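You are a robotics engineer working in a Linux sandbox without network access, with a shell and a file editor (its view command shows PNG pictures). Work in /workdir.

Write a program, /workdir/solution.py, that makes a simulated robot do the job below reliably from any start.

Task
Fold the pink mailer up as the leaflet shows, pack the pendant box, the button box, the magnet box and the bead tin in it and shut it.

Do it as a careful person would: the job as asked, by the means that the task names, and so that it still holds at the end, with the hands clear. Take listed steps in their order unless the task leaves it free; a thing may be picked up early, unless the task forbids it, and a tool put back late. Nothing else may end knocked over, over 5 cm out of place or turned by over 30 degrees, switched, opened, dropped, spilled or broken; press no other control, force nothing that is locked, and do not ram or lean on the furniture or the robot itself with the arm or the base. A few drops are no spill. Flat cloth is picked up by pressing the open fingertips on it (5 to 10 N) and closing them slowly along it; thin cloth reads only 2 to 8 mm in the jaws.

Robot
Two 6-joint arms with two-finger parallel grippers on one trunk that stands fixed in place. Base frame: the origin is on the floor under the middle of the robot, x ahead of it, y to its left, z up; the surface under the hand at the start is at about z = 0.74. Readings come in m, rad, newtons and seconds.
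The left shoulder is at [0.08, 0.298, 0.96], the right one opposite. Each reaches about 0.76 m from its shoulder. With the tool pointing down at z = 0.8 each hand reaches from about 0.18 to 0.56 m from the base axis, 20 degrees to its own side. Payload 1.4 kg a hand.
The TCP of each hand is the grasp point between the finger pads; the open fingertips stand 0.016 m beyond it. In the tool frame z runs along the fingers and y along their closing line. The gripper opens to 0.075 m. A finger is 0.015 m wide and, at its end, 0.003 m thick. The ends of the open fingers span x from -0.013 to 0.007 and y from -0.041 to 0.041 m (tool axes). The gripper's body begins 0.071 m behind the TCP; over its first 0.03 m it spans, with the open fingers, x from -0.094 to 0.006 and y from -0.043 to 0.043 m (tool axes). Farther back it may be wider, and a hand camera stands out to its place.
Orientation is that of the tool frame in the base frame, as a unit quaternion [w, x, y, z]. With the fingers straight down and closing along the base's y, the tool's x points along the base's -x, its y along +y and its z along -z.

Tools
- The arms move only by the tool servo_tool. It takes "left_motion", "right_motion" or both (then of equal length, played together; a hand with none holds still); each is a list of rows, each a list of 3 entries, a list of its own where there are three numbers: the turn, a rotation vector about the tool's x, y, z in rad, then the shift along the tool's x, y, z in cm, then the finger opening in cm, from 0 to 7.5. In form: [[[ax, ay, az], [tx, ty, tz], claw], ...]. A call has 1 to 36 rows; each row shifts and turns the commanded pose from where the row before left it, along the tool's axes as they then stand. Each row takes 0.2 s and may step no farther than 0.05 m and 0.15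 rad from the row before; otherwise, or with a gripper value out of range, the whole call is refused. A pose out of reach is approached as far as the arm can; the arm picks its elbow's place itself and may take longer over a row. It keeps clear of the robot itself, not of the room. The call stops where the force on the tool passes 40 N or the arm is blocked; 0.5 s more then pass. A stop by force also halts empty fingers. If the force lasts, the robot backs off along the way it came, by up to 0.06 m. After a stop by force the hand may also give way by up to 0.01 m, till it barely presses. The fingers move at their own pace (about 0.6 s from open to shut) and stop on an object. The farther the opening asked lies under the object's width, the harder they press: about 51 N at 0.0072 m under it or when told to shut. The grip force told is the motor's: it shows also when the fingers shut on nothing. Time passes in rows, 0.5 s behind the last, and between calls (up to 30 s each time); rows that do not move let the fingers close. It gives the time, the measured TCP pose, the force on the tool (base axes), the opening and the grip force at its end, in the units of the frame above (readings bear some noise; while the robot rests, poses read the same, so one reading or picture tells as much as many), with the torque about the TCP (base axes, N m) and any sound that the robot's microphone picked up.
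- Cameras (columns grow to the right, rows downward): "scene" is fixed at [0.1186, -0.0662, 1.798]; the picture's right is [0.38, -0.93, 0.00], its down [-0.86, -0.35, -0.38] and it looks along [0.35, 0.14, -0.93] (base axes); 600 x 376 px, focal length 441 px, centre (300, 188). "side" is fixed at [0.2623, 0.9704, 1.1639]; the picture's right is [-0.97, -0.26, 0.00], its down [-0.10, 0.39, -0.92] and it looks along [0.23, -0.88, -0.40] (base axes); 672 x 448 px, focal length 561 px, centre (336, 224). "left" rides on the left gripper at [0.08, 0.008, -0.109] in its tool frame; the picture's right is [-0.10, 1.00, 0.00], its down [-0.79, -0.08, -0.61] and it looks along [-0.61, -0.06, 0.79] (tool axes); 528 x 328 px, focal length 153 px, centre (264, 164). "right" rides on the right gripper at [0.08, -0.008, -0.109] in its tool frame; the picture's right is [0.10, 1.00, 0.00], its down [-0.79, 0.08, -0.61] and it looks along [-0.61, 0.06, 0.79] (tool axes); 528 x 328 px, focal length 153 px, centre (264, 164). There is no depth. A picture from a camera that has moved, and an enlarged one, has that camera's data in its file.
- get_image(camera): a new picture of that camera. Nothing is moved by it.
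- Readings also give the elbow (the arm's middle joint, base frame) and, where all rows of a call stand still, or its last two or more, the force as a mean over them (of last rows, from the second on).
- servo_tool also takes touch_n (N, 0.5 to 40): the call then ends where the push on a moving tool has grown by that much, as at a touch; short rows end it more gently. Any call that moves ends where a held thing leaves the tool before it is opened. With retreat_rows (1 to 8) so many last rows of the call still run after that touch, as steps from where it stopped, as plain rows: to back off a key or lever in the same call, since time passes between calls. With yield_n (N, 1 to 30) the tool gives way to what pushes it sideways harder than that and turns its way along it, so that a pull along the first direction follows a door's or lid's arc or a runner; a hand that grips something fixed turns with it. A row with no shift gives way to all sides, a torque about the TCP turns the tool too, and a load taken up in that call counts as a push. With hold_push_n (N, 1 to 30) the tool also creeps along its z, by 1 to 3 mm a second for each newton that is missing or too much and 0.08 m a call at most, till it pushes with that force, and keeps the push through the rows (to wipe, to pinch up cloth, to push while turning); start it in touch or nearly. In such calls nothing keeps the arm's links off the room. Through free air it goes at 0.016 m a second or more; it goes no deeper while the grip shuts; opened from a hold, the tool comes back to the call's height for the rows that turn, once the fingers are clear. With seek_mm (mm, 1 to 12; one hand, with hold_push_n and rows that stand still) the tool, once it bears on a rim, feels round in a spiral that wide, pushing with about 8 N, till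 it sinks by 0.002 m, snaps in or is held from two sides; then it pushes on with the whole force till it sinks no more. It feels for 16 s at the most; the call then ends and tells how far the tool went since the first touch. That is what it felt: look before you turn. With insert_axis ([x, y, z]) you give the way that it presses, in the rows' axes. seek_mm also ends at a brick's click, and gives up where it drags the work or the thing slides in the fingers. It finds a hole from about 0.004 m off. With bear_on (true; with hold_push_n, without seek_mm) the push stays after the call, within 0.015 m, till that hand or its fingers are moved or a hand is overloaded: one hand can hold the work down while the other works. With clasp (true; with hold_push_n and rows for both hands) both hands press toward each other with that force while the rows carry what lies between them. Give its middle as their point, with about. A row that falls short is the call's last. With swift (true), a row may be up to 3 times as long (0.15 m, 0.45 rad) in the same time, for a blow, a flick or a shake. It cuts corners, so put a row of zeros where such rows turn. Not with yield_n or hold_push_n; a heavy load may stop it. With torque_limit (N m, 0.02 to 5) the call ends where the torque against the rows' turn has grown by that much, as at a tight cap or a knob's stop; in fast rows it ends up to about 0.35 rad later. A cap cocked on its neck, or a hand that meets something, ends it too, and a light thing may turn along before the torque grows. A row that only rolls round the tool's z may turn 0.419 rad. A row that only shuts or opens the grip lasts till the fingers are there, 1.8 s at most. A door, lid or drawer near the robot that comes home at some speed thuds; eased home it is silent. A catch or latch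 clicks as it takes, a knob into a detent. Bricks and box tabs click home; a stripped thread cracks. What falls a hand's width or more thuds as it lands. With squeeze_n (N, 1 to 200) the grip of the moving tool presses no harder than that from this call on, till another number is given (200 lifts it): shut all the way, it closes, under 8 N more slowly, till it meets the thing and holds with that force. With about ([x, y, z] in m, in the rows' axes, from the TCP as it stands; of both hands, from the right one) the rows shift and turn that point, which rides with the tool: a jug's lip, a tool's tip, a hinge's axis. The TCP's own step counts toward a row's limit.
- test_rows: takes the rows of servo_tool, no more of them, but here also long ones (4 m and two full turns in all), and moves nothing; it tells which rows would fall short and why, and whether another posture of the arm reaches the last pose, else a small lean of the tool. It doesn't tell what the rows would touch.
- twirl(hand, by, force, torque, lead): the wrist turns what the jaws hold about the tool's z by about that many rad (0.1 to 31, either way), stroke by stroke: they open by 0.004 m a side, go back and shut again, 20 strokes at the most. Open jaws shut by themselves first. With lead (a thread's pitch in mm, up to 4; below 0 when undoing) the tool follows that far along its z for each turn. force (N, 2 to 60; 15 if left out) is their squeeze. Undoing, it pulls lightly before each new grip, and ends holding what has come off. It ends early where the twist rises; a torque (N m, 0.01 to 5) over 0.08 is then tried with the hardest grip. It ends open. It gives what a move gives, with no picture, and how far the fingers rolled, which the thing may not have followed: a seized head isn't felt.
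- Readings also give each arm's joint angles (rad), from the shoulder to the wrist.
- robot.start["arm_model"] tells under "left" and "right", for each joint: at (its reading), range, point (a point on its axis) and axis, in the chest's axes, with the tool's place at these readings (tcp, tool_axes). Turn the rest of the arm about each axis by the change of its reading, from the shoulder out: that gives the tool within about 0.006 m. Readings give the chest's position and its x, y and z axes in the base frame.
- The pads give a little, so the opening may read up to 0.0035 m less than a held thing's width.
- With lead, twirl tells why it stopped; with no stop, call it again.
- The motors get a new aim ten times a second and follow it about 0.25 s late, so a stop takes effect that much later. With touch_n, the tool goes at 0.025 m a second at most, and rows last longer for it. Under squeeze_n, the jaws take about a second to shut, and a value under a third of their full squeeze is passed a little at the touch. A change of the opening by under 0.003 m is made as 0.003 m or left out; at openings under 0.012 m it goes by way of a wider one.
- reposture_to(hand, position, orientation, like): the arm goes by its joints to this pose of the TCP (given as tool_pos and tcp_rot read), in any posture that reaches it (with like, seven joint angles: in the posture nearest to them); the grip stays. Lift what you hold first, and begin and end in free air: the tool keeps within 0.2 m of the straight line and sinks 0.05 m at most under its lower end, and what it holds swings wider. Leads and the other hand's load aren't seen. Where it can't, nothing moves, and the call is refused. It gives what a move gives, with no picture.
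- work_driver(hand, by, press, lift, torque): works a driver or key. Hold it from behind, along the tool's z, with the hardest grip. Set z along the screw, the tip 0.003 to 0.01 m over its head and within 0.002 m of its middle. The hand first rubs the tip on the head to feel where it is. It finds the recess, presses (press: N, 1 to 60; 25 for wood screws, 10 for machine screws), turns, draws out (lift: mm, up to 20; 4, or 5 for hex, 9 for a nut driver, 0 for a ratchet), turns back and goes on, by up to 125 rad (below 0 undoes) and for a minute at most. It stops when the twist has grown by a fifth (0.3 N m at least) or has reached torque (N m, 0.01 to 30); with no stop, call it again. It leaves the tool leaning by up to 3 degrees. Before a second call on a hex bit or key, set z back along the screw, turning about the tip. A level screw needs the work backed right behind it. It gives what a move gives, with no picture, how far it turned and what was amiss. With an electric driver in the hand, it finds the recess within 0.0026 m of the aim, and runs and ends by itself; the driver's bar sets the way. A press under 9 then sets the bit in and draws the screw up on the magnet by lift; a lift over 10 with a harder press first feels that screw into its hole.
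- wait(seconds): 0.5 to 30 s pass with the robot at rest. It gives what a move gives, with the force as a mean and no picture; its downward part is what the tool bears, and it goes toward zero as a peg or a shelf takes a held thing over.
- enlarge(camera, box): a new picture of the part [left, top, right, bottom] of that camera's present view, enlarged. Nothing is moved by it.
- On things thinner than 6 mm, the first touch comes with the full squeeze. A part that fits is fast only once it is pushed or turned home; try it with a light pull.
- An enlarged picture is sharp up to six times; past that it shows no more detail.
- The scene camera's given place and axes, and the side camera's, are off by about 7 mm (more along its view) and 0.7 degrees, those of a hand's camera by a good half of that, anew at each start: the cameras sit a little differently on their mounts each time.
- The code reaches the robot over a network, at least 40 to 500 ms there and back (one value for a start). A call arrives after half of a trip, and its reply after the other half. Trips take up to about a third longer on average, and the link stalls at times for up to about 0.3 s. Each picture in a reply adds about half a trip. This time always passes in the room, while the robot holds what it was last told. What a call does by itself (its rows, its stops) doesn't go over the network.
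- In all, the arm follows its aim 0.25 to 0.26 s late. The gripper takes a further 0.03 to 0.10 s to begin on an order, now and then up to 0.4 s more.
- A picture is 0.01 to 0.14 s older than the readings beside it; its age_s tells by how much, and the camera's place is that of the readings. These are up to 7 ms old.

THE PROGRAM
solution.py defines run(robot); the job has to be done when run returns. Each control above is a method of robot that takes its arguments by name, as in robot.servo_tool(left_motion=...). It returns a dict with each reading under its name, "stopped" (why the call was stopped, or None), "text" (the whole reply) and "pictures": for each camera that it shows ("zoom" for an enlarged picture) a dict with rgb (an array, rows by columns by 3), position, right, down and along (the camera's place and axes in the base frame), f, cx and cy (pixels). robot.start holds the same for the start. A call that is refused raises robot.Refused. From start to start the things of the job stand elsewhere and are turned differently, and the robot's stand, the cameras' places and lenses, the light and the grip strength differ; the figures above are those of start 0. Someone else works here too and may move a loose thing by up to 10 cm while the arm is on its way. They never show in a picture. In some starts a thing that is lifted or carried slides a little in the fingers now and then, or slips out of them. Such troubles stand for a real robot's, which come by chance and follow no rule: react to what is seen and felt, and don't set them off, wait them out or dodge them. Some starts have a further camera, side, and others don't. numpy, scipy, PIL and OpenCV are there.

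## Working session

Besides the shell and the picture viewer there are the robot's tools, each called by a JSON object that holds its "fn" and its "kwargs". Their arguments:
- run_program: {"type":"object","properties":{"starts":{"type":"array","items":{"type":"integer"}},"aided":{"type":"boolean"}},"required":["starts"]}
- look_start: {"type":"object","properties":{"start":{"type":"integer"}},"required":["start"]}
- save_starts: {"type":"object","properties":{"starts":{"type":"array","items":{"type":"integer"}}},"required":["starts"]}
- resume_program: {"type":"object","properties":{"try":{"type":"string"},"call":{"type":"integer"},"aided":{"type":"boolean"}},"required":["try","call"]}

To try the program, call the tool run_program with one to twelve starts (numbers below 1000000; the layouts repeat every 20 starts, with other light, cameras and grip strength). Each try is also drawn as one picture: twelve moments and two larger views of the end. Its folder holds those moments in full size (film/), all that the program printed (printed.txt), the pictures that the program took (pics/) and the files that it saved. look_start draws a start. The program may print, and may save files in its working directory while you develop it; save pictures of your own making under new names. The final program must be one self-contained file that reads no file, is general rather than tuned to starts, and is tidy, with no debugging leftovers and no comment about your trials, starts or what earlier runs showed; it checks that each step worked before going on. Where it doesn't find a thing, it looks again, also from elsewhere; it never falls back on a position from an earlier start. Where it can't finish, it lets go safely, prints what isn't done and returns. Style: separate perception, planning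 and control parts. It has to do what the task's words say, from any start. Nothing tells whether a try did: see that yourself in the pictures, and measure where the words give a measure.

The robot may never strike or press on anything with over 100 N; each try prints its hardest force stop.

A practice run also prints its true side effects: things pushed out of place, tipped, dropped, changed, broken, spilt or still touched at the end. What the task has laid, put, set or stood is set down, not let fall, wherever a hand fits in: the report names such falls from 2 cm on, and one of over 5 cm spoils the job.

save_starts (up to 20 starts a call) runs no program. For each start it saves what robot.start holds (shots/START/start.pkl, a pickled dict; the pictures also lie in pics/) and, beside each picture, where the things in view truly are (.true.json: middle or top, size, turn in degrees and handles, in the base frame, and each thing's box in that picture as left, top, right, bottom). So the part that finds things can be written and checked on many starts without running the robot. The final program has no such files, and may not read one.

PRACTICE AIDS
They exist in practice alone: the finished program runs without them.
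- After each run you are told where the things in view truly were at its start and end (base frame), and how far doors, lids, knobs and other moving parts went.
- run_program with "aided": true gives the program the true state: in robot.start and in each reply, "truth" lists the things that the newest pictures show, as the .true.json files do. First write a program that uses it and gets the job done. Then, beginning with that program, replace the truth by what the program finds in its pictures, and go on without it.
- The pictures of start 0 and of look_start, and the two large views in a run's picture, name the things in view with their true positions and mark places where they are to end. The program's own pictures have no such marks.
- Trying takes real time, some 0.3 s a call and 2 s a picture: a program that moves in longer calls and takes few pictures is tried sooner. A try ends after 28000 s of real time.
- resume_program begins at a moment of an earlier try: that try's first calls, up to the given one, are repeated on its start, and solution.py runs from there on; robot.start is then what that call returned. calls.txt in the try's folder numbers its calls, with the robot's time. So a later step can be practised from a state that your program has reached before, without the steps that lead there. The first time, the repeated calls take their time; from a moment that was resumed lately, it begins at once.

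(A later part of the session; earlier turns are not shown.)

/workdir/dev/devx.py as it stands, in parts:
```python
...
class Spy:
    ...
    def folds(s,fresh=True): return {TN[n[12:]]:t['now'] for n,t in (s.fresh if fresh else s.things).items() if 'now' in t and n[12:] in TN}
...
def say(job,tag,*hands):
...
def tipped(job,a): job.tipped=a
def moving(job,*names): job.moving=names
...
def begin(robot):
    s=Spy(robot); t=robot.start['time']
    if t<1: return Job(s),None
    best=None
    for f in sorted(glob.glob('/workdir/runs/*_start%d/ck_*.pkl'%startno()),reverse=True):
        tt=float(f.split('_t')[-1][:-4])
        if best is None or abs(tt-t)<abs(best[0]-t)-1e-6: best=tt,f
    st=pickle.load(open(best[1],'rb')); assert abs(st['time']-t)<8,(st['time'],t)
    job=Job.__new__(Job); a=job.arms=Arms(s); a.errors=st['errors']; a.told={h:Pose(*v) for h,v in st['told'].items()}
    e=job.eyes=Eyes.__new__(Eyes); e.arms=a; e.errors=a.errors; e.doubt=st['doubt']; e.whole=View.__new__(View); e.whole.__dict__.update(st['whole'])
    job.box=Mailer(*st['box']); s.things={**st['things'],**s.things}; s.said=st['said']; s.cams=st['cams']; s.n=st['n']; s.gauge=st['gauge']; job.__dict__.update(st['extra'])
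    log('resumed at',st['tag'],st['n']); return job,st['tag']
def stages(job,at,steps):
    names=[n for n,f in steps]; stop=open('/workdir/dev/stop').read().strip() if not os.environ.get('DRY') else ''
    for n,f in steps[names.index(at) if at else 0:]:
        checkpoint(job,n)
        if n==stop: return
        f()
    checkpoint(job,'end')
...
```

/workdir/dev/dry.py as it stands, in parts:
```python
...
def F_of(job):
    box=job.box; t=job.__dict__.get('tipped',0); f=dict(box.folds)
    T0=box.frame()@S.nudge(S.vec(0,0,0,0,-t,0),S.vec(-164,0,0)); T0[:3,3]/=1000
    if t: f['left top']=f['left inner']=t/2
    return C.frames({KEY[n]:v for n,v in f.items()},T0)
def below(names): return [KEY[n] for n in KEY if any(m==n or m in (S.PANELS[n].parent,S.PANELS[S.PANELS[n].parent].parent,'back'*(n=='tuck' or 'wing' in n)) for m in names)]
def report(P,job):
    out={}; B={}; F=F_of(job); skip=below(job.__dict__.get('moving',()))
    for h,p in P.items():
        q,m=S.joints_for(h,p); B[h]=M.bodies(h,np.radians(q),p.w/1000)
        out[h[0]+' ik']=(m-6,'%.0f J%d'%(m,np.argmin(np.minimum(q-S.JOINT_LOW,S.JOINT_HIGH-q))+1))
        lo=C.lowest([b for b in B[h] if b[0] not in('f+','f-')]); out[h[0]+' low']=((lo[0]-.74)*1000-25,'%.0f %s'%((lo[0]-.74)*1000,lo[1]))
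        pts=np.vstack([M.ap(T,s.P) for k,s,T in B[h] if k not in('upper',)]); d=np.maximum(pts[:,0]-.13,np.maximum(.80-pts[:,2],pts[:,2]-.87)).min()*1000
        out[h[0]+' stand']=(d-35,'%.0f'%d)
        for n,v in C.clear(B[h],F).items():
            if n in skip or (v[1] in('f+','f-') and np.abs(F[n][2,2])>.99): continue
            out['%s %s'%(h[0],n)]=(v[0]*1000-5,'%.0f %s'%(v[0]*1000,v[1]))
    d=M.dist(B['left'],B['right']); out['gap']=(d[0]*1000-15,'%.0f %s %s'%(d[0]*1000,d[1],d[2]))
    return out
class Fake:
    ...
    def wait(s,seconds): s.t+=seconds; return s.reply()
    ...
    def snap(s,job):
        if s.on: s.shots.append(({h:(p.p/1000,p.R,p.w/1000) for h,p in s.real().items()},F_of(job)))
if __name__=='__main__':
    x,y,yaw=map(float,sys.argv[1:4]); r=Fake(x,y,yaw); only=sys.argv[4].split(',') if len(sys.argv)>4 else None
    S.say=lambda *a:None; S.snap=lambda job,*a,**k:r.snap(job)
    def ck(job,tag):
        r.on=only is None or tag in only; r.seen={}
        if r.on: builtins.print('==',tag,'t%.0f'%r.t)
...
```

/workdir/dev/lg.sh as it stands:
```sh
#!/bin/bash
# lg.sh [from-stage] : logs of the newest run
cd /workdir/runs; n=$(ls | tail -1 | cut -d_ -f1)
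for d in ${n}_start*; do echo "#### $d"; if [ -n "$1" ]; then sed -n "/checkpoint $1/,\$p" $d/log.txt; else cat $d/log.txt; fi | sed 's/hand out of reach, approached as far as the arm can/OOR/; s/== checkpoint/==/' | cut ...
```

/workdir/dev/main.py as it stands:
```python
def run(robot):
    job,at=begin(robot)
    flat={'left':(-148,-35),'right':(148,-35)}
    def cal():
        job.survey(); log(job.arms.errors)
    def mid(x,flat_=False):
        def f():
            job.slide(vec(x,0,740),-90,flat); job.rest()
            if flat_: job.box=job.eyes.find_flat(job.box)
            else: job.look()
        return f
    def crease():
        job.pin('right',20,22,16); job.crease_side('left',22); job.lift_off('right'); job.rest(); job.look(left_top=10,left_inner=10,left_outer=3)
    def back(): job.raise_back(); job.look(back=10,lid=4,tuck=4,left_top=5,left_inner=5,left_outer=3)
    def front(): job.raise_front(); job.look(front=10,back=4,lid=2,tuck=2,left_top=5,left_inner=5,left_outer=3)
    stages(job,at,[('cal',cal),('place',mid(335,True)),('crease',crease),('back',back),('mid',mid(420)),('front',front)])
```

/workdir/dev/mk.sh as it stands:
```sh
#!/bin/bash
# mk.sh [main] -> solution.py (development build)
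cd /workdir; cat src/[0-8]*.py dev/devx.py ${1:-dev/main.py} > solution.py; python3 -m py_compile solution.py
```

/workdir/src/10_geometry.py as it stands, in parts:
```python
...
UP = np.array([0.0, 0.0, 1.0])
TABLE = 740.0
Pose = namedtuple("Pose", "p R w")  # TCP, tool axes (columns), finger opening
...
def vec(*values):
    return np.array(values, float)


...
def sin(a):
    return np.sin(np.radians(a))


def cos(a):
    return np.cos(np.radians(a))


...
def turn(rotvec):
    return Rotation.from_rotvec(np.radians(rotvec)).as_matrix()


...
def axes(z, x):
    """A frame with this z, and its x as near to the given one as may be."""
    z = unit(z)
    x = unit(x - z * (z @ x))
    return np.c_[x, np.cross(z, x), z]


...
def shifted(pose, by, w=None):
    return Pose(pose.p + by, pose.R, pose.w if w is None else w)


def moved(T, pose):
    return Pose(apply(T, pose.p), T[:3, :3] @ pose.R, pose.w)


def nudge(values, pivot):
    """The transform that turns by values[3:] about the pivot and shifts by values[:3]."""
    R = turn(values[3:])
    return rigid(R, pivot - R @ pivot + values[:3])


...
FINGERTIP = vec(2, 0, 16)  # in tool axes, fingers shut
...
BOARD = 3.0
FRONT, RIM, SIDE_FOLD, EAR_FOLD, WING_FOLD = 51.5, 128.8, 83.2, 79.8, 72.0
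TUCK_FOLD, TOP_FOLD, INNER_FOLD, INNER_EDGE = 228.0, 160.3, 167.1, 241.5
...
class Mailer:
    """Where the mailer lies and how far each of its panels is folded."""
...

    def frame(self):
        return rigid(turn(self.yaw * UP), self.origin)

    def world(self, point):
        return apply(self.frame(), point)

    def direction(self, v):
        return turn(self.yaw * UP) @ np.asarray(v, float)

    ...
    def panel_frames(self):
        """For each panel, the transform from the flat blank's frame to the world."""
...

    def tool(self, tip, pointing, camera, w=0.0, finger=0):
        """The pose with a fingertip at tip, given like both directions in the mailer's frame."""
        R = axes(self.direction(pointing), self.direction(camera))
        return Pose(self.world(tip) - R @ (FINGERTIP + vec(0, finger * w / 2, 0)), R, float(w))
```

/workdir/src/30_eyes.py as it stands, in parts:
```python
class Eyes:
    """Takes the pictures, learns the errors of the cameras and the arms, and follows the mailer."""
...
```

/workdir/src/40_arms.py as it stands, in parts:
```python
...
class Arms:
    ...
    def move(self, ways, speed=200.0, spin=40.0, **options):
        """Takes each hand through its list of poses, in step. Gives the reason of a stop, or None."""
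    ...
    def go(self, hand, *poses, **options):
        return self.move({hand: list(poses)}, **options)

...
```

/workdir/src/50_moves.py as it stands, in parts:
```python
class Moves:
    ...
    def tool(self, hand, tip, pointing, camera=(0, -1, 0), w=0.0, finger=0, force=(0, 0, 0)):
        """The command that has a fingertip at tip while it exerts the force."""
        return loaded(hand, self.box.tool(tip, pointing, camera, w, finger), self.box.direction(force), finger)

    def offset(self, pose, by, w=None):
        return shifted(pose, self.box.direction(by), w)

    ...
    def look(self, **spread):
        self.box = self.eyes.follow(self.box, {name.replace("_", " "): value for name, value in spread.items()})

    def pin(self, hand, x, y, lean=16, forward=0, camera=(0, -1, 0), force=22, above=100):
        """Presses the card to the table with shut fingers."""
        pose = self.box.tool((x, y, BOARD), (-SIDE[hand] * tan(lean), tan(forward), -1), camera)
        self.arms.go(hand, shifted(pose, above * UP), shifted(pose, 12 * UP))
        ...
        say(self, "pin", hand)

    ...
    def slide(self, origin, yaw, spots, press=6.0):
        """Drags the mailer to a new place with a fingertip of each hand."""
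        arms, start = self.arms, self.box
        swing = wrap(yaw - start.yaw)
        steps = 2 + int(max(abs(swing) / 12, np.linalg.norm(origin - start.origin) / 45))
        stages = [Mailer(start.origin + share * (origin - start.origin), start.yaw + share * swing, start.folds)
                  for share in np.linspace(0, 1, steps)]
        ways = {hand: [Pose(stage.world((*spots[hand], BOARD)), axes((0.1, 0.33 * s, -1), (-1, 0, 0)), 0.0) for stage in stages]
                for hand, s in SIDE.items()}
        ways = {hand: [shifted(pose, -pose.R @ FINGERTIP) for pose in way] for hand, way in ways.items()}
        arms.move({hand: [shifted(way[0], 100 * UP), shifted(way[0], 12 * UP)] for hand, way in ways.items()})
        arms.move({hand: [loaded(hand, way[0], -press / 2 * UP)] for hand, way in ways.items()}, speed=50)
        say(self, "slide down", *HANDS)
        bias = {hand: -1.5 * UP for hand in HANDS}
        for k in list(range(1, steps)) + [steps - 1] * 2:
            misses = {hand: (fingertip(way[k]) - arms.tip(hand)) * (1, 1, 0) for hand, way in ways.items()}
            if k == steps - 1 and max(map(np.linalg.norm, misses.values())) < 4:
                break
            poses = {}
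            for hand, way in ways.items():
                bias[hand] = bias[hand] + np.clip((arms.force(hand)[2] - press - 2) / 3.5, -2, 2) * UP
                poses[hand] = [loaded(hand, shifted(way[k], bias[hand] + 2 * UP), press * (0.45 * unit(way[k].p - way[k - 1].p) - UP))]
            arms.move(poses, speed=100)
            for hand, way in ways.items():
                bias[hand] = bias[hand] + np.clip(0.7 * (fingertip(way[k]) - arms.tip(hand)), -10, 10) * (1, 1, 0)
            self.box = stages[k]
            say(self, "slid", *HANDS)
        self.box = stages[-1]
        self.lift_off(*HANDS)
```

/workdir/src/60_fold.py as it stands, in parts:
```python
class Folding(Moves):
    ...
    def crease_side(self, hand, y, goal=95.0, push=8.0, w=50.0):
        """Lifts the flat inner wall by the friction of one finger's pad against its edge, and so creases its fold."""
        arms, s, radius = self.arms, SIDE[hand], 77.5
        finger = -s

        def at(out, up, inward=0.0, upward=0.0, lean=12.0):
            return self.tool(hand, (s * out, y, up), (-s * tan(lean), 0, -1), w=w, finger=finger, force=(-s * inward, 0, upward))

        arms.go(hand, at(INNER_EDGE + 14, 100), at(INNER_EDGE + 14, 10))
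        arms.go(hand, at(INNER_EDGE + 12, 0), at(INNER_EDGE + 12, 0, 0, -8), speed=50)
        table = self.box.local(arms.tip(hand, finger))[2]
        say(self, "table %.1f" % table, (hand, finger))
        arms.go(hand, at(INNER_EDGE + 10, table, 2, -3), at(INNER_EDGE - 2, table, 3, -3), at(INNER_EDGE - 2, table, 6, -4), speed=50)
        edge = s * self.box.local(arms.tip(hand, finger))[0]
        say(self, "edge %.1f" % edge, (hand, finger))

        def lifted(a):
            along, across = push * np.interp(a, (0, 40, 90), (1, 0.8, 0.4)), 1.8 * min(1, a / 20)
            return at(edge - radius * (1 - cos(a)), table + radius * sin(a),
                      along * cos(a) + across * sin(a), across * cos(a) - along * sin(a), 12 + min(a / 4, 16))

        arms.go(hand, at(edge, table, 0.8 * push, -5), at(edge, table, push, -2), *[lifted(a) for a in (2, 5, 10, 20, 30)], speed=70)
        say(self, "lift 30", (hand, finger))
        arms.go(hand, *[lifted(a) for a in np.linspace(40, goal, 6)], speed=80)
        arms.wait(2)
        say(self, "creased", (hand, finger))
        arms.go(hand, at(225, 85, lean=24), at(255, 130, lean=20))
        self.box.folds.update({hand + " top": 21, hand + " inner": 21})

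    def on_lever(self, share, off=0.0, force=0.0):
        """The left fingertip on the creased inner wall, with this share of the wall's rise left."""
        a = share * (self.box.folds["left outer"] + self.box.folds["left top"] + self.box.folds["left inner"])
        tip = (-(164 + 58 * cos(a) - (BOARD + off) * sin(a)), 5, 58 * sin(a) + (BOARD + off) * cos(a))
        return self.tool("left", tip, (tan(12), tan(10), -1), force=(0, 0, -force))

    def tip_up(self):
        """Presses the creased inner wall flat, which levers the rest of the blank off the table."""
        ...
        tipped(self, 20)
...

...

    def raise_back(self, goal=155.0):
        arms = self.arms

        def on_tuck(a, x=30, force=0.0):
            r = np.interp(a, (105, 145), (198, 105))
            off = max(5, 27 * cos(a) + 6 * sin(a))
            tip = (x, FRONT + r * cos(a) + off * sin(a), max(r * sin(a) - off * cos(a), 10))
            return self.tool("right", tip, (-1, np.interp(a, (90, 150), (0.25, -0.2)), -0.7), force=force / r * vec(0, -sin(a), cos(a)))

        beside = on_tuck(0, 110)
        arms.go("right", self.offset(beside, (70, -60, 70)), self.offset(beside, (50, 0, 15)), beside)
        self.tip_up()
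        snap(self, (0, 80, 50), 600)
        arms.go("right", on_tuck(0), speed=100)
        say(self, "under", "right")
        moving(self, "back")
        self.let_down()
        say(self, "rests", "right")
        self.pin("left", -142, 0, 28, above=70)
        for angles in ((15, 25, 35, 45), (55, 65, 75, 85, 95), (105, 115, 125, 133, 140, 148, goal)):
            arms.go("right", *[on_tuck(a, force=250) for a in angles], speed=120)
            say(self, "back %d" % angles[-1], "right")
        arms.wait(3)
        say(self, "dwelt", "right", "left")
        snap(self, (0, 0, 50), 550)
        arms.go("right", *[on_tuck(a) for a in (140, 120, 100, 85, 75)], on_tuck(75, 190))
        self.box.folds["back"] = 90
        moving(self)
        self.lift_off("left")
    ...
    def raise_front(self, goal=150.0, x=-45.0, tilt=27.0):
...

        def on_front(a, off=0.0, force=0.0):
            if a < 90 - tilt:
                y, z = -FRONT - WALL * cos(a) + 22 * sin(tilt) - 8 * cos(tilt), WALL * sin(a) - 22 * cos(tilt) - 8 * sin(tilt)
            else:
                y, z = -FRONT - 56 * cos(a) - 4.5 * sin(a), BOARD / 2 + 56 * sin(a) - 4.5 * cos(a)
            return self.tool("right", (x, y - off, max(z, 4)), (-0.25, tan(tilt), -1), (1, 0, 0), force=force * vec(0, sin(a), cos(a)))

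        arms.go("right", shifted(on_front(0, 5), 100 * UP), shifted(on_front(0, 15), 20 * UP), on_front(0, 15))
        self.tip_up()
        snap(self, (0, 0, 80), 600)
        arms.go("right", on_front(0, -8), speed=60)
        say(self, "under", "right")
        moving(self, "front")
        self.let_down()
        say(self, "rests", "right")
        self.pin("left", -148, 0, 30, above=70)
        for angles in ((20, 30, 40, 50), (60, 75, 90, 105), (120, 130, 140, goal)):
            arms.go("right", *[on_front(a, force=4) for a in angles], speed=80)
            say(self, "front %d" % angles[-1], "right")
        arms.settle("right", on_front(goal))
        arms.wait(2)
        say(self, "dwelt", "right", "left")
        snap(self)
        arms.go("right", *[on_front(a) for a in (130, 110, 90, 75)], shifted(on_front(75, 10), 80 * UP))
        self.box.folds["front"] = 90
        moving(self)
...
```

```bash
cd /workdir; python3 - <<'E'
f=open('src/60_fold.py').read()
a=f.index('    def on_lever('); b=f.index('    def raise_back(')
f=f[:a]+'''    def on_handle(self, w, back=0.0, slope=0.0):
        """The left hand astride the creased inner wall, with the blank raised by slope about its right end."""
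        a = sum(self.box.folds["left " + name] for name in ("outer", "top", "inner"))
        outward, R, pivot = vec(-cos(a), 0, sin(a)), turn((0, slope, 0)), vec(INNER_EDGE, 0, 0)
        tip = vec(-165, 24, BOARD / 2) + (50 + back) * outward
        return self.tool("left", pivot + R @ (tip - pivot), R @ -outward, w=w)

    def hoist(self, slope=13.0):
        """Lifts the blank's left side by the creased wall, so that a finger can get under the other panels."""
        arms = self.arms
        arms.go("left", shifted(self.on_handle(46, 50), 40 * UP), self.on_handle(46, 45), self.on_handle(46))
        arms.go("left", self.on_handle(0))
        say(self, "pinched", "left")
        arms.go("left", self.on_handle(0, 0, slope), speed=100)
        tipped(self, slope)
        say(self, "hoisted", "left")

    def let_down(self):
        tipped(self, 0)
        self.arms.go("left", self.on_handle(0), speed=100)
        self.arms.go("left", self.on_handle(40))
        self.arms.go("left", self.on_handle(40, 40), shifted(self.on_handle(0, 45), 45 * UP))

'''+f[b:]
f=f.replace("self.tip_up()","self.hoist()").replace('self.box.folds.update({hand + " top": 21, hand + " inner": 21})','self.box.folds.update({hand + " top": 7, hand + " inner": 31})').replace("x=-45.0","x=-56.0")
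open('src/60_fold.py','w').write(f)
f=open('src/50_moves.py').read().replace("press * (0.45 *","press * (0.7 *"); open('src/50_moves.py','w').write(f)
f=open('dev/dry.py').read()
f=f.replace("S.nudge(S.vec(0,0,0,0,-t,0),S.vec(-164,0,0))","S.nudge(S.vec(0,0,0,0,t,0),S.vec(241,0,0))").replace("    if t: f['left top']=f['left inner']=t/2\n","")
open('dev/dry.py','w').write(f)
f=open('dev/main.py').read()
f=f.replace("left_top=10,left_inner=10","left_top=3,left_inner=12").replace("left_top=5,left_inner=5","left_top=2,left_inner=8")
open('dev/main.py','w').write(f)
E
dev/mk.sh; python3 dev/dry.py 384 4 -93 back,front
```

```text
{'left': array([0., 0., 0., 0., 0., 0., 0., 0., 0.]), 'right': array([0., 0., 0., 0., 0., 0., 0., 0., 0.])}
== back t45
  !raise_back:847 r low 22 tool@16/16
  !hoist:825 l LIW -2 f+@1/1
  !raise_back:850 r L 4 f-@4/4; r TF -7 f+@4/4
== front t96
  !hoist:825 l LIW -2 f+@1/1
  !raise_front:881 r FW -2 f-@2/2; r LFE 4 f-@2/2
time 129
```

```bash
cd /workdir; sed -i 's/def hoist(self, slope=13.0)/def hoist(self, slope=17.0)/' src/60_fold.py; dev/mk.sh; python3 dev/dry.py 384 4 -93 back,front | tail -8; sed -i 's/^if __name__/if __name__/' dev/dry.py
```

```text
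== back t45
  !raise_back:847 r low 22 tool@16/16
  !hoist:825 l LIW -2 f+@1/1
  !raise_back:850 r L 2 f+@4/4; r TF -7 f+@4/4
== front t96
  !hoist:825 l LIW -2 f+@1/1
  !raise_front:881 r FW -2 f-@2/2; r LFE 4 tool@2/2
time 130
```

{"fn": "resume_program", "kwargs": {"try": "029_start16", "call": 24, "aided": true}}

```text
start 16: the program ran to its end; ended at 167 s after 81 calls; force stops 1, the hardest at 59 N; side effects: none; picture: runs/030_start16/film.png
truly, at the start (base frame, m): pink mailer middle [0.384, 0.004, 0.741], turned -94.0 degrees; pendant box middle [0.564, 0.199, 0.748], turned 64.0 degrees; pink mailer inside top [0.388, 0.003, 0.743], turned -94.0 degrees; button box middle [0.535, 0.317, 0.748], turned 130.0 degrees; magnet box middle [0.49, -0.245, 0.748], turned 169.0 degrees; bead tin middle [0.35, -0.351, 0.748], turned 58.0 degrees; pink mailer left inner wall middle [0.396, 0.208, 0.741], turned to 0.0 degrees (shut 90.0, open 0.0); pink mailer left wall top middle [0.394, 0.167, 0.741], turned to 0.0 degrees (shut 90.0, open 0.0); pink mailer right inner wall middle [0.371, -0.201, 0.741], turned to 0.0 degrees (shut 90.0, open 0.0); pink mailer left front ear middle [0.302, 0.112, 0.741], turned to -0.0 degrees (shut 90.0, open 0.0); pink mailer left outer wall middle [0.391, 0.125, 0.741], turned to -0.0 degrees (shut 90.0, open 0.0); pink mailer right wall top middle [0.374, -0.16, 0.741], turned to 0.0 degrees (shut 90.0, open 0.0)
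truly, at the end (base frame, m): pink mailer middle [0.393, 0.003, 0.742], turned -92.0 degrees; pendant box middle [0.564, 0.199, 0.748], turned 64.0 degrees; pink mailer inside top [0.397, 0.003, 0.743], turned -92.0 degrees; button box middle [0.535, 0.317, 0.748], turned 130.0 degrees; magnet box middle [0.49, -0.245, 0.748], turned 169.0 degrees; bead tin middle [0.35, -0.351, 0.748], turned 58.0 degrees; pink mailer left inner wall middle [0.4, 0.207, 0.742], turned to -0.1 degrees (shut 90.0, open 0.0); pink mailer right inner wall middle [0.385, -0.202, 0.742], turned to -0.0 degrees (shut 90.0, open 0.0); pink mailer left wall top middle [0.399, 0.167, 0.742], turned to 1.1 degrees (shut 90.0, open 0.0); pink mailer right wall top middle [0.386, -0.161, 0.742], turned to 0.5 degrees (shut 90.0, open 0.0); pink mailer left outer wall middle [0.397, 0.125, 0.741], turned to -0.0 degrees (shut 90.0, open 0.0); pink mailer right outer wall middle [0.388, -0.119, 0.741], turned to -0.0 degrees (shut 90.0, open 0.0); pink mailer left front ear middle [0.308, 0.109, 0.742], turned to 0.2 degrees (shut 90.0, open 0.0); pink mailer right front ear middle [0.3, -0.097, 0.742], turned to 0.0 degrees (shut 90.0, open 0.0); pink mailer left back ear middle [0.485, 0.102, 0.742], turned to 0.0 degrees (shut 90.0, open 0.0); pink mailer right back ear middle [0.477, -0.103, 0.742], turned to 0.0 degrees (shut 90.0, open 0.0)
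truly, parts that move: pink mailer left inner wall turns from 90 (shut) to 0 (open) degrees: 0 at the start, -0.1 to 0 on the way, -0.1 at the end; pink mailer left wall top turns from 90 (shut) to 0 (open) degrees: 0 at the start, 0 to 1.1 on the way, 1.1 at the end; pink mailer right inner wall turns from 90 (shut) to 0 (open) degrees: 0 at the start, 0 to 0 on the way, -0 at the end; pink mailer left front ear turns from 90 (shut) to 0 (open) degrees: -0 at the start, -0 to 0.2 on the way, 0.2 at the end; pink mailer left outer wall turns from 90 (shut) to 0 (open) degrees: -0 at the start, -0.1 to 0.2 on the way, -0 at the end; pink mailer right wall top turns from 90 (shut) to 0 (open) degrees: 0 at the start, 0 to 1.1 on the way, 0.5 at the end; pink mailer right outer wall turns from 90 (shut) to 0 (open) degrees: -0 at the start, -0.1 to 0.1 on the way, -0 at the end; pink mailer right front ear turns from 90 (shut) to 0 (open) degrees: -0 at the start, -0 to -0 on the way, 0 at the end
```

```bash
cd /workdir; dev/lg.sh | head -14; sed -n '20,24p;31,32p;45,46p' runs/029_start16/calls.txt | cut -c1-80; ls runs/029_start16/ck*
```

```text
#### 030_start16
resumed at place 21
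== place call 21 t27
   [22] stopped in row 6 (left hand): the force on the tool passed its limit at 59 N (the readings are from after the stop); the commanded pose is now the measured one
23 t31 slide down |l -135,-30,4 lag -15,-6,-3 F 3,1,5 |r 138,-35,4 lag 13,0,-3 F -3,1,3 |box 2,-16,2 +1 t0 | 
24 t32 slid |l -139,-29,3 lag -16,-30,-3 F -1,6,13 |r 141,-36,3 lag 17,-23,-5 F -2,4,10 |box 2,-7,2 +0 t0 | 
25 t33 slid |l -144,-33,3 lag -18,-30,-2 F 3,5,9 |r 144,-34,4 lag 19,-25,-4 F -3,5,8 |box 1,-5,1 +2 t0 | 
26 t34 slid |l -146,-41,5 lag -19,-23,-3 F 3,3,7 |r 145,-37,3 lag 20,-22,-4 F -4,3,8 |box 1,-11,2 +3 t0 | 
27 t36 slid |l -149,-42,4 lag -18,-18,-2 F 4,1,10 |r 149,-40,4 lag 18,-18,-4 F -3,2,7 |box 1,-12,2 +3 t0 | 
   see 32 (325,-0,-88.3) sc 0.66 
== crease call 32 t40
34 t47 pin |r 24,20,-1 lag 18,1,-14 F 3,0,28 | 
36 t51 table 0.4 |l -256,22,0 lag 1,3,-3 F -1,0,20 w50 | 
37 t53 edge 252.7 |l -253,22,1 lag 28,4,3 F -10,2,16 w51 | 
20 21.5 s get_image
21 21.9 s get_image
22 24.1 s servo_tool
23 25.5 s servo_tool
24 26.9 s servo_tool
31 34.9 s get_image
32 39.1 s servo_tool
45 61.3 s get_image
46 66.2 s servo_tool
runs/029_start16/ck_021_place_t21.90.pkl
runs/029_start16/ck_031_crease_t33.70.pkl
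runs/029_start16/ck_045_back_t60.00.pkl
runs/029_start16/ck_064_mid_t99.50.pkl
runs/029_start16/ck_074_front_t114.10.pkl
runs/029_start16/ck_094_end_t147.80.pkl
```

```bash
cd /workdir; rm runs/030_start16/ck_*; sed -i "s/abs(st\['time'\]-t)<8/abs(st['time']-t)<2.5/" dev/devx.py; dev/mk.sh
```

```text
(no output)
```

{"fn": "resume_program", "kwargs": {"try": "029_start16", "call": 45, "aided": true}}

```text
start 16: the program ran to its end; ended at 163 s after 56 calls; force stops 0; side effects: none; picture: runs/031_start16/film.png
truly, at the start (base frame, m): pink mailer middle [0.384, 0.004, 0.741], turned -94.0 degrees; pendant box middle [0.564, 0.199, 0.748], turned 64.0 degrees; pink mailer inside top [0.388, 0.003, 0.743], turned -94.0 degrees; button box middle [0.535, 0.317, 0.748], turned 130.0 degrees; magnet box middle [0.49, -0.245, 0.748], turned 169.0 degrees; bead tin middle [0.35, -0.351, 0.748], turned 58.0 degrees; pink mailer left inner wall middle [0.396, 0.208, 0.741], turned to 0.0 degrees (shut 90.0, open 0.0); pink mailer left wall top middle [0.394, 0.167, 0.741], turned to 0.0 degrees (shut 90.0, open 0.0); pink mailer right inner wall middle [0.371, -0.201, 0.741], turned to 0.0 degrees (shut 90.0, open 0.0); pink mailer left front ear middle [0.302, 0.112, 0.741], turned to -0.0 degrees (shut 90.0, open 0.0); pink mailer left outer wall middle [0.391, 0.125, 0.741], turned to -0.0 degrees (shut 90.0, open 0.0); pink mailer right wall top middle [0.374, -0.16, 0.741], turned to 0.0 degrees (shut 90.0, open 0.0)
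truly, at the end (base frame, m): pink mailer middle [0.404, 0.008, 0.742], turned -89.0 degrees; pendant box middle [0.564, 0.199, 0.748], turned 64.0 degrees; pink mailer inside top [0.408, 0.009, 0.743], turned -89.0 degrees; button box middle [0.535, 0.317, 0.748], turned 130.0 degrees; magnet box middle [0.49, -0.245, 0.748], turned 169.0 degrees; bead tin middle [0.35, -0.351, 0.748], turned 58.0 degrees; pink mailer left inner wall middle [0.399, 0.207, 0.763], turned to 28.4 degrees (shut 90.0, open 0.0); pink mailer right inner wall middle [0.409, -0.196, 0.744], turned to 1.2 degrees (shut 90.0, open 0.0); pink mailer left wall top middle [0.4, 0.172, 0.742], turned to 5.8 degrees (shut 90.0, open 0.0); pink mailer right wall top middle [0.408, -0.155, 0.742], turned to 1.1 degrees (shut 90.0, open 0.0); pink mailer left outer wall middle [0.401, 0.13, 0.742], turned to -0.0 degrees (shut 90.0, open 0.0); pink mailer right outer wall middle [0.407, -0.113, 0.742], turned to 0.2 degrees (shut 90.0, open 0.0); pink mailer left front ear middle [0.313, 0.109, 0.742], turned to 0.8 degrees (shut 90.0, open 0.0); pink mailer right front ear middle [0.318, -0.096, 0.742], turned to 0.4 degrees (shut 90.0, open 0.0); pink mailer left back ear middle [0.49, 0.113, 0.742], turned to 0.9 degrees (shut 90.0, open 0.0); pink mailer right back ear middle [0.495, -0.092, 0.742], turned to 0.6 degrees (shut 90.0, open 0.0)
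truly, parts that move: pink mailer left inner wall turns from 90 (shut) to 0 (open) degrees: 0 at the start, 0 to 61 on the way, 28.4 at the end; pink mailer left wall top turns from 90 (shut) to 0 (open) degrees: 0 at the start, 0 to 20 on the way, 5.8 at the end; pink mailer right inner wall turns from 90 (shut) to 0 (open) degrees: 0 at the start, 0 to 1.2 on the way, 1.2 at the end; pink mailer left front ear turns from 90 (shut) to 0 (open) degrees: -0 at the start, -0 to 0.9 on the way, 0.8 at the end; pink mailer left outer wall turns from 90 (shut) to 0 (open) degrees: -0 at the start, -0.1 to 13.6 on the way, -0 at the end; pink mailer right wall top turns from 90 (shut) to 0 (open) degrees: 0 at the start, 0 to 1.1 on the way, 1.1 at the end; pink mailer right outer wall turns from 90 (shut) to 0 (open) degrees: -0 at the start, -0.5 to 3.3 on the way, 0.2 at the end; pink mailer right front ear turns from 90 (shut) to 0 (open) degrees: -0 at the start, -0 to 0.4 on the way, 0.4 at the end
```

```bash
cd /workdir; dev/lg.sh
```

```text
#### 031_start16
resumed at back 45
== back call 45 t61
48 t71 pinched |l -205,25,32 lag 0,-1,-2 F -1,0,1 w2 | LI=30 LT=5 LO=-0
49 t73 hoisted |l -178,26,159 lag 1,-2,1 F 0,0,-3 w2 |box 7,-1,63 -1 t18 | LI=27 LO=2
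51 t75 under |r 35,251,6 lag -5,-2,4 F 2,-2,0 |box 2,2,60 -0 t17 | LO=4
54 t81 rests |r 32,250,7 lag -2,0,3 F 0,-2,0 |box -10,1,2 +4 t0 | LID=2 LI=31 BW=2 LO=0
56 t85 pin |l -144,0,2 lag -21,3,-17 F -4,2,25 |box -10,1,2 +5 t0 | 
57 t88 back 45 |r 29,206,123 lag -1,-1,2 F -1,1,-1 |box -10,1,2 +5 t0 | LID=0 BW=0
58 t90 back 95 |r 29,34,196 lag 1,1,1 F 0,1,0 |box -10,1,2 +5 t0 | 
59 t93 back 155 |r 33,-42,46 lag 0,-2,-1 F 0,-1,1 |box -10,1,2 +5 t0 | 
60 t97 dwelt |r 33,-43,46 lag -1,-1,-1 F 0,-1,1 |l -144,0,2 lag -21,3,-17 F -3,0,25 |box -10,1,2 +5 t0 | 
   see 67 (340,9,-86.3) sc 0.53 miss [-0.1  0.1] 0.3 BW=97/0 LT=17/6 LI=15/31
== mid call 67 t106
69 t112 slide down |l -148,-34,4 lag -3,-2,-2 F -4,0,15 |r 149,-37,4 lag 2,1,-2 F 4,-1,12 | 
70 t114 slid |l -149,-30,4 lag 0,16,0 F -1,-1,8 |r 150,-31,4 lag 2,16,-2 F 1,-3,6 |box -1,-2,2 +1 t0 | 
71 t115 slid |l -148,-29,5 lag -1,11,-2 F -2,-3,5 |r 147,-38,4 lag 3,20,-2 F 1,-4,6 |box -5,-10,2 +1 t0 | 
72 t116 slid |l -148,-28,5 lag -1,6,-2 F -1,0,6 |r 147,-35,3 lag 4,19,-2 F 2,-5,10 |box -5,-8,2 +1 t0 | 
73 t117 slid |l -148,-28,5 lag -2,1,-3 F 0,1,4 |r 148,-35,4 lag 4,19,-2 F -1,-1,8 |box -5,-8,2 +1 t0 | 
   see 78 (412,5,-88.5) sc 0.66 miss [ 0. -0.] -0.6 BW=97/0 LT=17/6 LI=15/30
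== front call 78 t121
81 t132 pinched |l -205,25,31 lag -1,-1,-1 F -1,2,1 w2 | LI=28
82 t134 hoisted |l -180,26,159 lag 2,-2,1 F 0,-2,-1 w2 |box 5,-2,64 -1 t18 | LI=26 LO=2 RO=3
84 t136 under |r -54,-138,4 lag -2,20,0 F 3,-17,22 |box 5,-2,64 -1 t18 | 
87 t141 rests |r -54,-138,4 lag -2,20,0 F 2,-16,21 |box -2,-2,2 -1 t0 | LI=28 LO=-0 RO=0
89 t145 pin |l -150,1,1 lag -22,2,-21 F -2,1,24 |box -2,-2,1 -1 t0 | 
90 t147 front 50 |r -58,-88,44 lag -2,3,0 F 0,-1,0 |box -2,-2,1 -1 t0 | 
91 t149 front 105 |r -56,-32,62 lag -1,2,0 F 3,-3,0 |box -2,-2,1 -1 t0 | 
92 t150 front 150 |r -53,-7,31 lag -1,2,0 F 2,-2,1 |box -2,-2,1 -1 t0 | 
94 t154 dwelt |r -57,-5,34 lag 1,2,0 F 1,0,0 |l -150,0,1 lag -22,2,-21 F -3,1,23 |box -2,-2,1 -1 t0 | 
   see 101 (409,5,-88.5) sc 0.37 miss [-0.1  0.4] -0.6 FW=86/0 BW=103/0 LT=17/6 LI=13/28
== end call 101 t162
```

```bash
cd /workdir; ls runs/031_start16/pics | grep png | tr '\n' ' '; python3 dev/mont.py pics/m.png 2 1 runs/031_start16/pics/*zoom*.png >/dev/null; cat dev/mont.py | head -20
```

```text
057_right.png 064_zoom.png 079_zoom.png 084_zoom.png 085_left.png 086_right.png 097_zoom.png 098_left.png 099_right.png 106_zoom.png 120_zoom.png 125_zoom.png 126_left.png 127_right.png #!/usr/bin/env python3
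"""mont.py out cols scale files..."""
import sys
from PIL import Image, ImageDraw
import os
def mont(out, cols, scale, files):
    ims=[Image.open(f).convert('RGB') for f in files]
    ims=[i.resize((int(i.width*scale),int(i.height*scale)),Image.LANCZOS) for i in ims]
    w=max(i.width for i in ims); h=max(i.height for i in ims)
    rows=(len(ims)+cols-1)//cols
    W=Image.new('RGB',(w*cols,h*rows))
    for k,i in enumerate(ims):
        d=ImageDraw.Draw(i); t=os.path.basename(files[k])[:-4]
        d.rectangle([0,0,7*len(t)+4,12],fill=(0,0,0)); d.text((2,0),t,fill=(255,255,0))
        W.paste(i,((k%cols)*w,(k//cols)*h))
    W.save(out)
if __name__=='__main__':
    mont(sys.argv[1],int(sys.argv[2]),float(sys.argv[3]),sys.argv[4:])
```

```bash
cd /workdir; P=runs/031_start16/pics; python3 dev/mont.py pics/m.png 2 0.9 $P/064_zoom.png $P/106_zoom.png
```

```text
(no output)
```

View /workdir/pics/m.png

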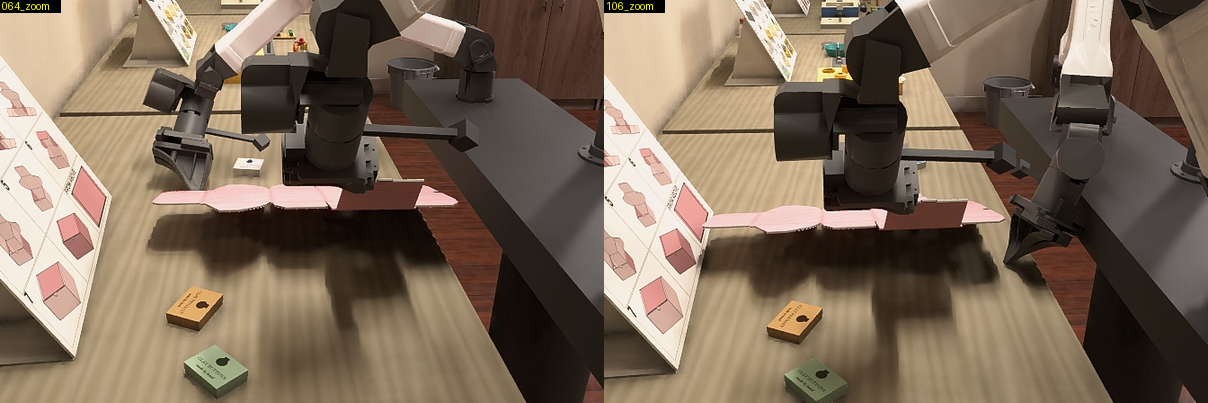

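```bash
cd /workdir
python3 - <<'E'
g=open('src/10_geometry.py').read()
g=g.replace('''    def frame(self):''','''    def folded(self, folds):
        return Mailer(self.origin, self.yaw, {**self.folds, **folds})

    def frame(self):''')
g=g[:g.index('    def tool(self')]+'''    def tool(self, tip, pointing, camera, w=0.0, finger=0, panel=None):
        """The pose with a fingertip at tip. All is given in the mailer's frame, or as on a panel of the flat blank."""
        R = axes(pointing, vec(*camera))
        pose = Pose(tip - R @ (FINGERTIP + vec(0, finger * w / 2, 0)), R, float(w))
        return moved(self.panel_frames()[panel] if panel else self.frame(), pose)
'''
open('src/10_geometry.py','w').write(g)
f=open('src/60_fold.py').read()
a=f.index('    def on_handle(')
f=f[:a]+'''    def on_handle(self, w=0.0, back=0.0, slope=0.0):
        """The left hand astride the creased inner wall, with the blank raised by slope about its right end."""
        pose = self.box.tool((-216 - back, 24, BOARD / 2), (1, 0, 0), (0, -1, 0), w, panel="left inner")
        return moved(nudge(np.r_[0, 0, 0, self.box.direction((0, slope, 0))], self.box.world((INNER_EDGE, 0, 0))), pose)

    def take_handle(self):
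        self.arms.go("left", shifted(self.on_handle(46, 50), 40 * UP), self.on_handle(46, 45), self.on_handle(46))
        self.arms.go("left", self.on_handle())
        say(self, "pinched", "left")

    def carry(self, x):
        self.box = Mailer((x, 0, TABLE), -90, self.box.folds)
        self.arms.go("left", self.on_handle(), speed=100)
        say(self, "carried", "left")

    def leave_handle(self):
        self.arms.go("left", self.on_handle(40))
        self.arms.go("left", self.on_handle(40, 40), shifted(self.on_handle(0, 45), 45 * UP))

    def crease_by_ear(self, wall, goal, skew, bend=45.0, slope=17.0):
        """The left hand lifts the blank, so that the right one can pinch an ear and turn the wall up by it."""
        arms, ear, side = self.arms, f"right {wall} ear", 1 if wall == "back" else -1

        def on_ear(a=0.0, w=0.0, back=0.0, lower=0.0, bend=bend):
            pointing = vec(-cos(skew), -side * sin(skew), 0)
            tip = vec(101, side * (88 if wall == "back" else 100), BOARD / 2 + (w / 2 - lower) * (lower > 0)) - back * pointing
            return self.box.folded({wall: a, ear: bend}).tool(tip, pointing, (0, -1, 0), w, panel=ear)

        ready = self.offset(on_ear(0, 50, 0, 6), (6, 0, 0))
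        aside = self.offset(ready, (50, 0, 8))
        arms.move({"left": [self.on_handle(), self.on_handle(0, 0, slope)], "right": [shifted(aside, 110 * UP), shifted(aside, 60 * UP)]})
        tipped(self, slope)
        arms.go("right", aside, ready, speed=100)
        say(self, "astride", "left", "right")
        snap(self, (60, 0, 30), 400, "scene")
        moving(self, wall)
        tipped(self, 0)
        arms.move({"left": [self.on_handle()], "right": [on_ear(0, 50, 0, 2)]}, speed=120)
        say(self, "down", "left", "right")
        arms.go("right", *[on_ear(0, w, 0, 2) for w in (40, 30, 20, 10)], on_ear(0, 0))
        arms.wait(0.5)
        say(self, "ear held", "left", "right")
        arms.go("right", *[shifted(on_ear(a), -UP) for a in np.linspace(0, goal, 9)[1:]], speed=100)
        arms.wait(2)
        say(self, wall + " creased", "left", "right")
        snap(self, (0, 0, 50), 500)
        rest = (goal - 15) * 0.62
        arms.go("right", on_ear(rest + 15), on_ear(rest + 4, bend=bend - 12), on_ear(rest + 4, 30, bend=bend - 12), speed=100)
        arms.go("right", on_ear(rest + 4, 40, 40, bend=bend - 12), self.offset(on_ear(rest + 4, 0, 45, bend=bend - 12), (30, 0, 60)))
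        self.box.folds.update({wall: rest, ear: 0.6 * (bend - 15)})
        moving(self)
        say(self, "let go", "left", "right")

'''+f[f.index('    def raise_back('):]
a=f.index('        beside = on_tuck(0, 110)'); b=f.index('            arms.go("right", *[on_tuck(a, force=250)')
f=f[:a]+'''        start = self.box.folds["back"]
        self.pin("left", -142, 0, 28, force=25, above=70)
        beside = on_tuck(start - 8, 110)
        arms.go("right", self.offset(beside, (70, -60, 50)), self.offset(beside, (40, 0, 0)), beside, on_tuck(start - 8))
        moving(self, "back")
        for angles in (np.linspace(start + 5, 60, 3), (70, 80, 90, 100), (110, 120, 130, 140, 148, goal)):
'''+f[b:]
f=f.replace("def on_tuck(a, x=30, force=0.0):","def on_tuck(a, x=None, force=0.0):").replace("tip = (x, FRONT + r","tip = (x or np.interp(a, (70, 100), (30, -10)), FRONT + r")
a=f.index('        arms.go("right", shifted(on_front(0, 5)'); b=f.index('            arms.go("right", *[on_front(a, force=4)')
f=f[:a]+'''        start = self.box.folds["front"]
        self.pin("left", -148, 0, 30, force=25, above=70)
        arms.go("right", shifted(on_front(start, 10), 90 * UP), shifted(on_front(start, 18), 25 * UP), on_front(start, 16))
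        moving(self, "front")
        for angles in (np.linspace(start, 70, 4), (80, 90, 105), (120, 130, 140, goal)):
'''+f[b:]
f=f.replace("x=-56.0","x=-45.0").replace("max(z, 4)","max(z, 8)")
open('src/60_fold.py','w').write(f)
f=open('dev/main.py').read()
f=f[:f.index('    def back()')]+'''    def backear(): job.take_handle(); job.crease_by_ear('back',65,15); job.carry(345); job.leave_handle(); job.rest(); job.look(back=10,right_back_ear=10,left_top=2,left_inner=8)
    def back(): job.raise_back(); job.look(back=10,lid=4,tuck=4,right_back_ear=10,left_top=2,left_inner=8)
    def frontear(): job.take_handle(); job.carry(420); job.crease_by_ear('front',80,25); job.leave_handle(); job.rest(); job.look(front=10,back=3,right_front_ear=10,left_top=2,left_inner=8)
    def front(): job.raise_front(); job.look(front=10,back=4,lid=2,tuck=2,right_front_ear=10,left_top=2,left_inner=8)
    stages(job,at,[('cal',cal),('place',mid(335,True)),('crease',crease),('back',backear),('back2',back),('front',frontear),('front2',front)])
'''
open('dev/main.py','w').write(f)
f=open('dev/dry.py').read()
f=f.replace("    out={}; B={}; F=F_of(job)","    out={}; B={}; F=F_of(job)").replace("def ck(job,tag):","def ck(job,tag):\n        job.moving=()")
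open('dev/dry.py','w').write(f)
E
dev/mk.sh; python3 dev/dry.py 384 4 -93 back,back2,front,front2 fr
```

```text
{'left': array([0., 0., 0., 0., 0., 0., 0., 0., 0.]), 'right': array([0., 0., 0., 0., 0., 0., 0., 0., 0.])}
== back t45
  !take_handle:824 l LIW -2 f-@1/1
  !crease_by_ear:849 r BW -3 f+@6/6; r RBE -5 f-@6/6; r RLW 1 f-@6/6
== back2 t76
  !pin:747 l LIW -3 f+@4/4
  !raise_back:882 r TF -1 f+@17/17
== front t103
  !take_handle:824 l LIW -2 f+@1/1
  !crease_by_ear:849 r FW -3 f+@6/6; r RFE -5 f-@6/6
  !crease_by_ear:859 r low 14 tool@16/16; r ik 2 J4@16/16; r RLW 5 tool@16/16
== front2 t135
  !pin:747 l LIW -4 f+@4/4
time 157
```

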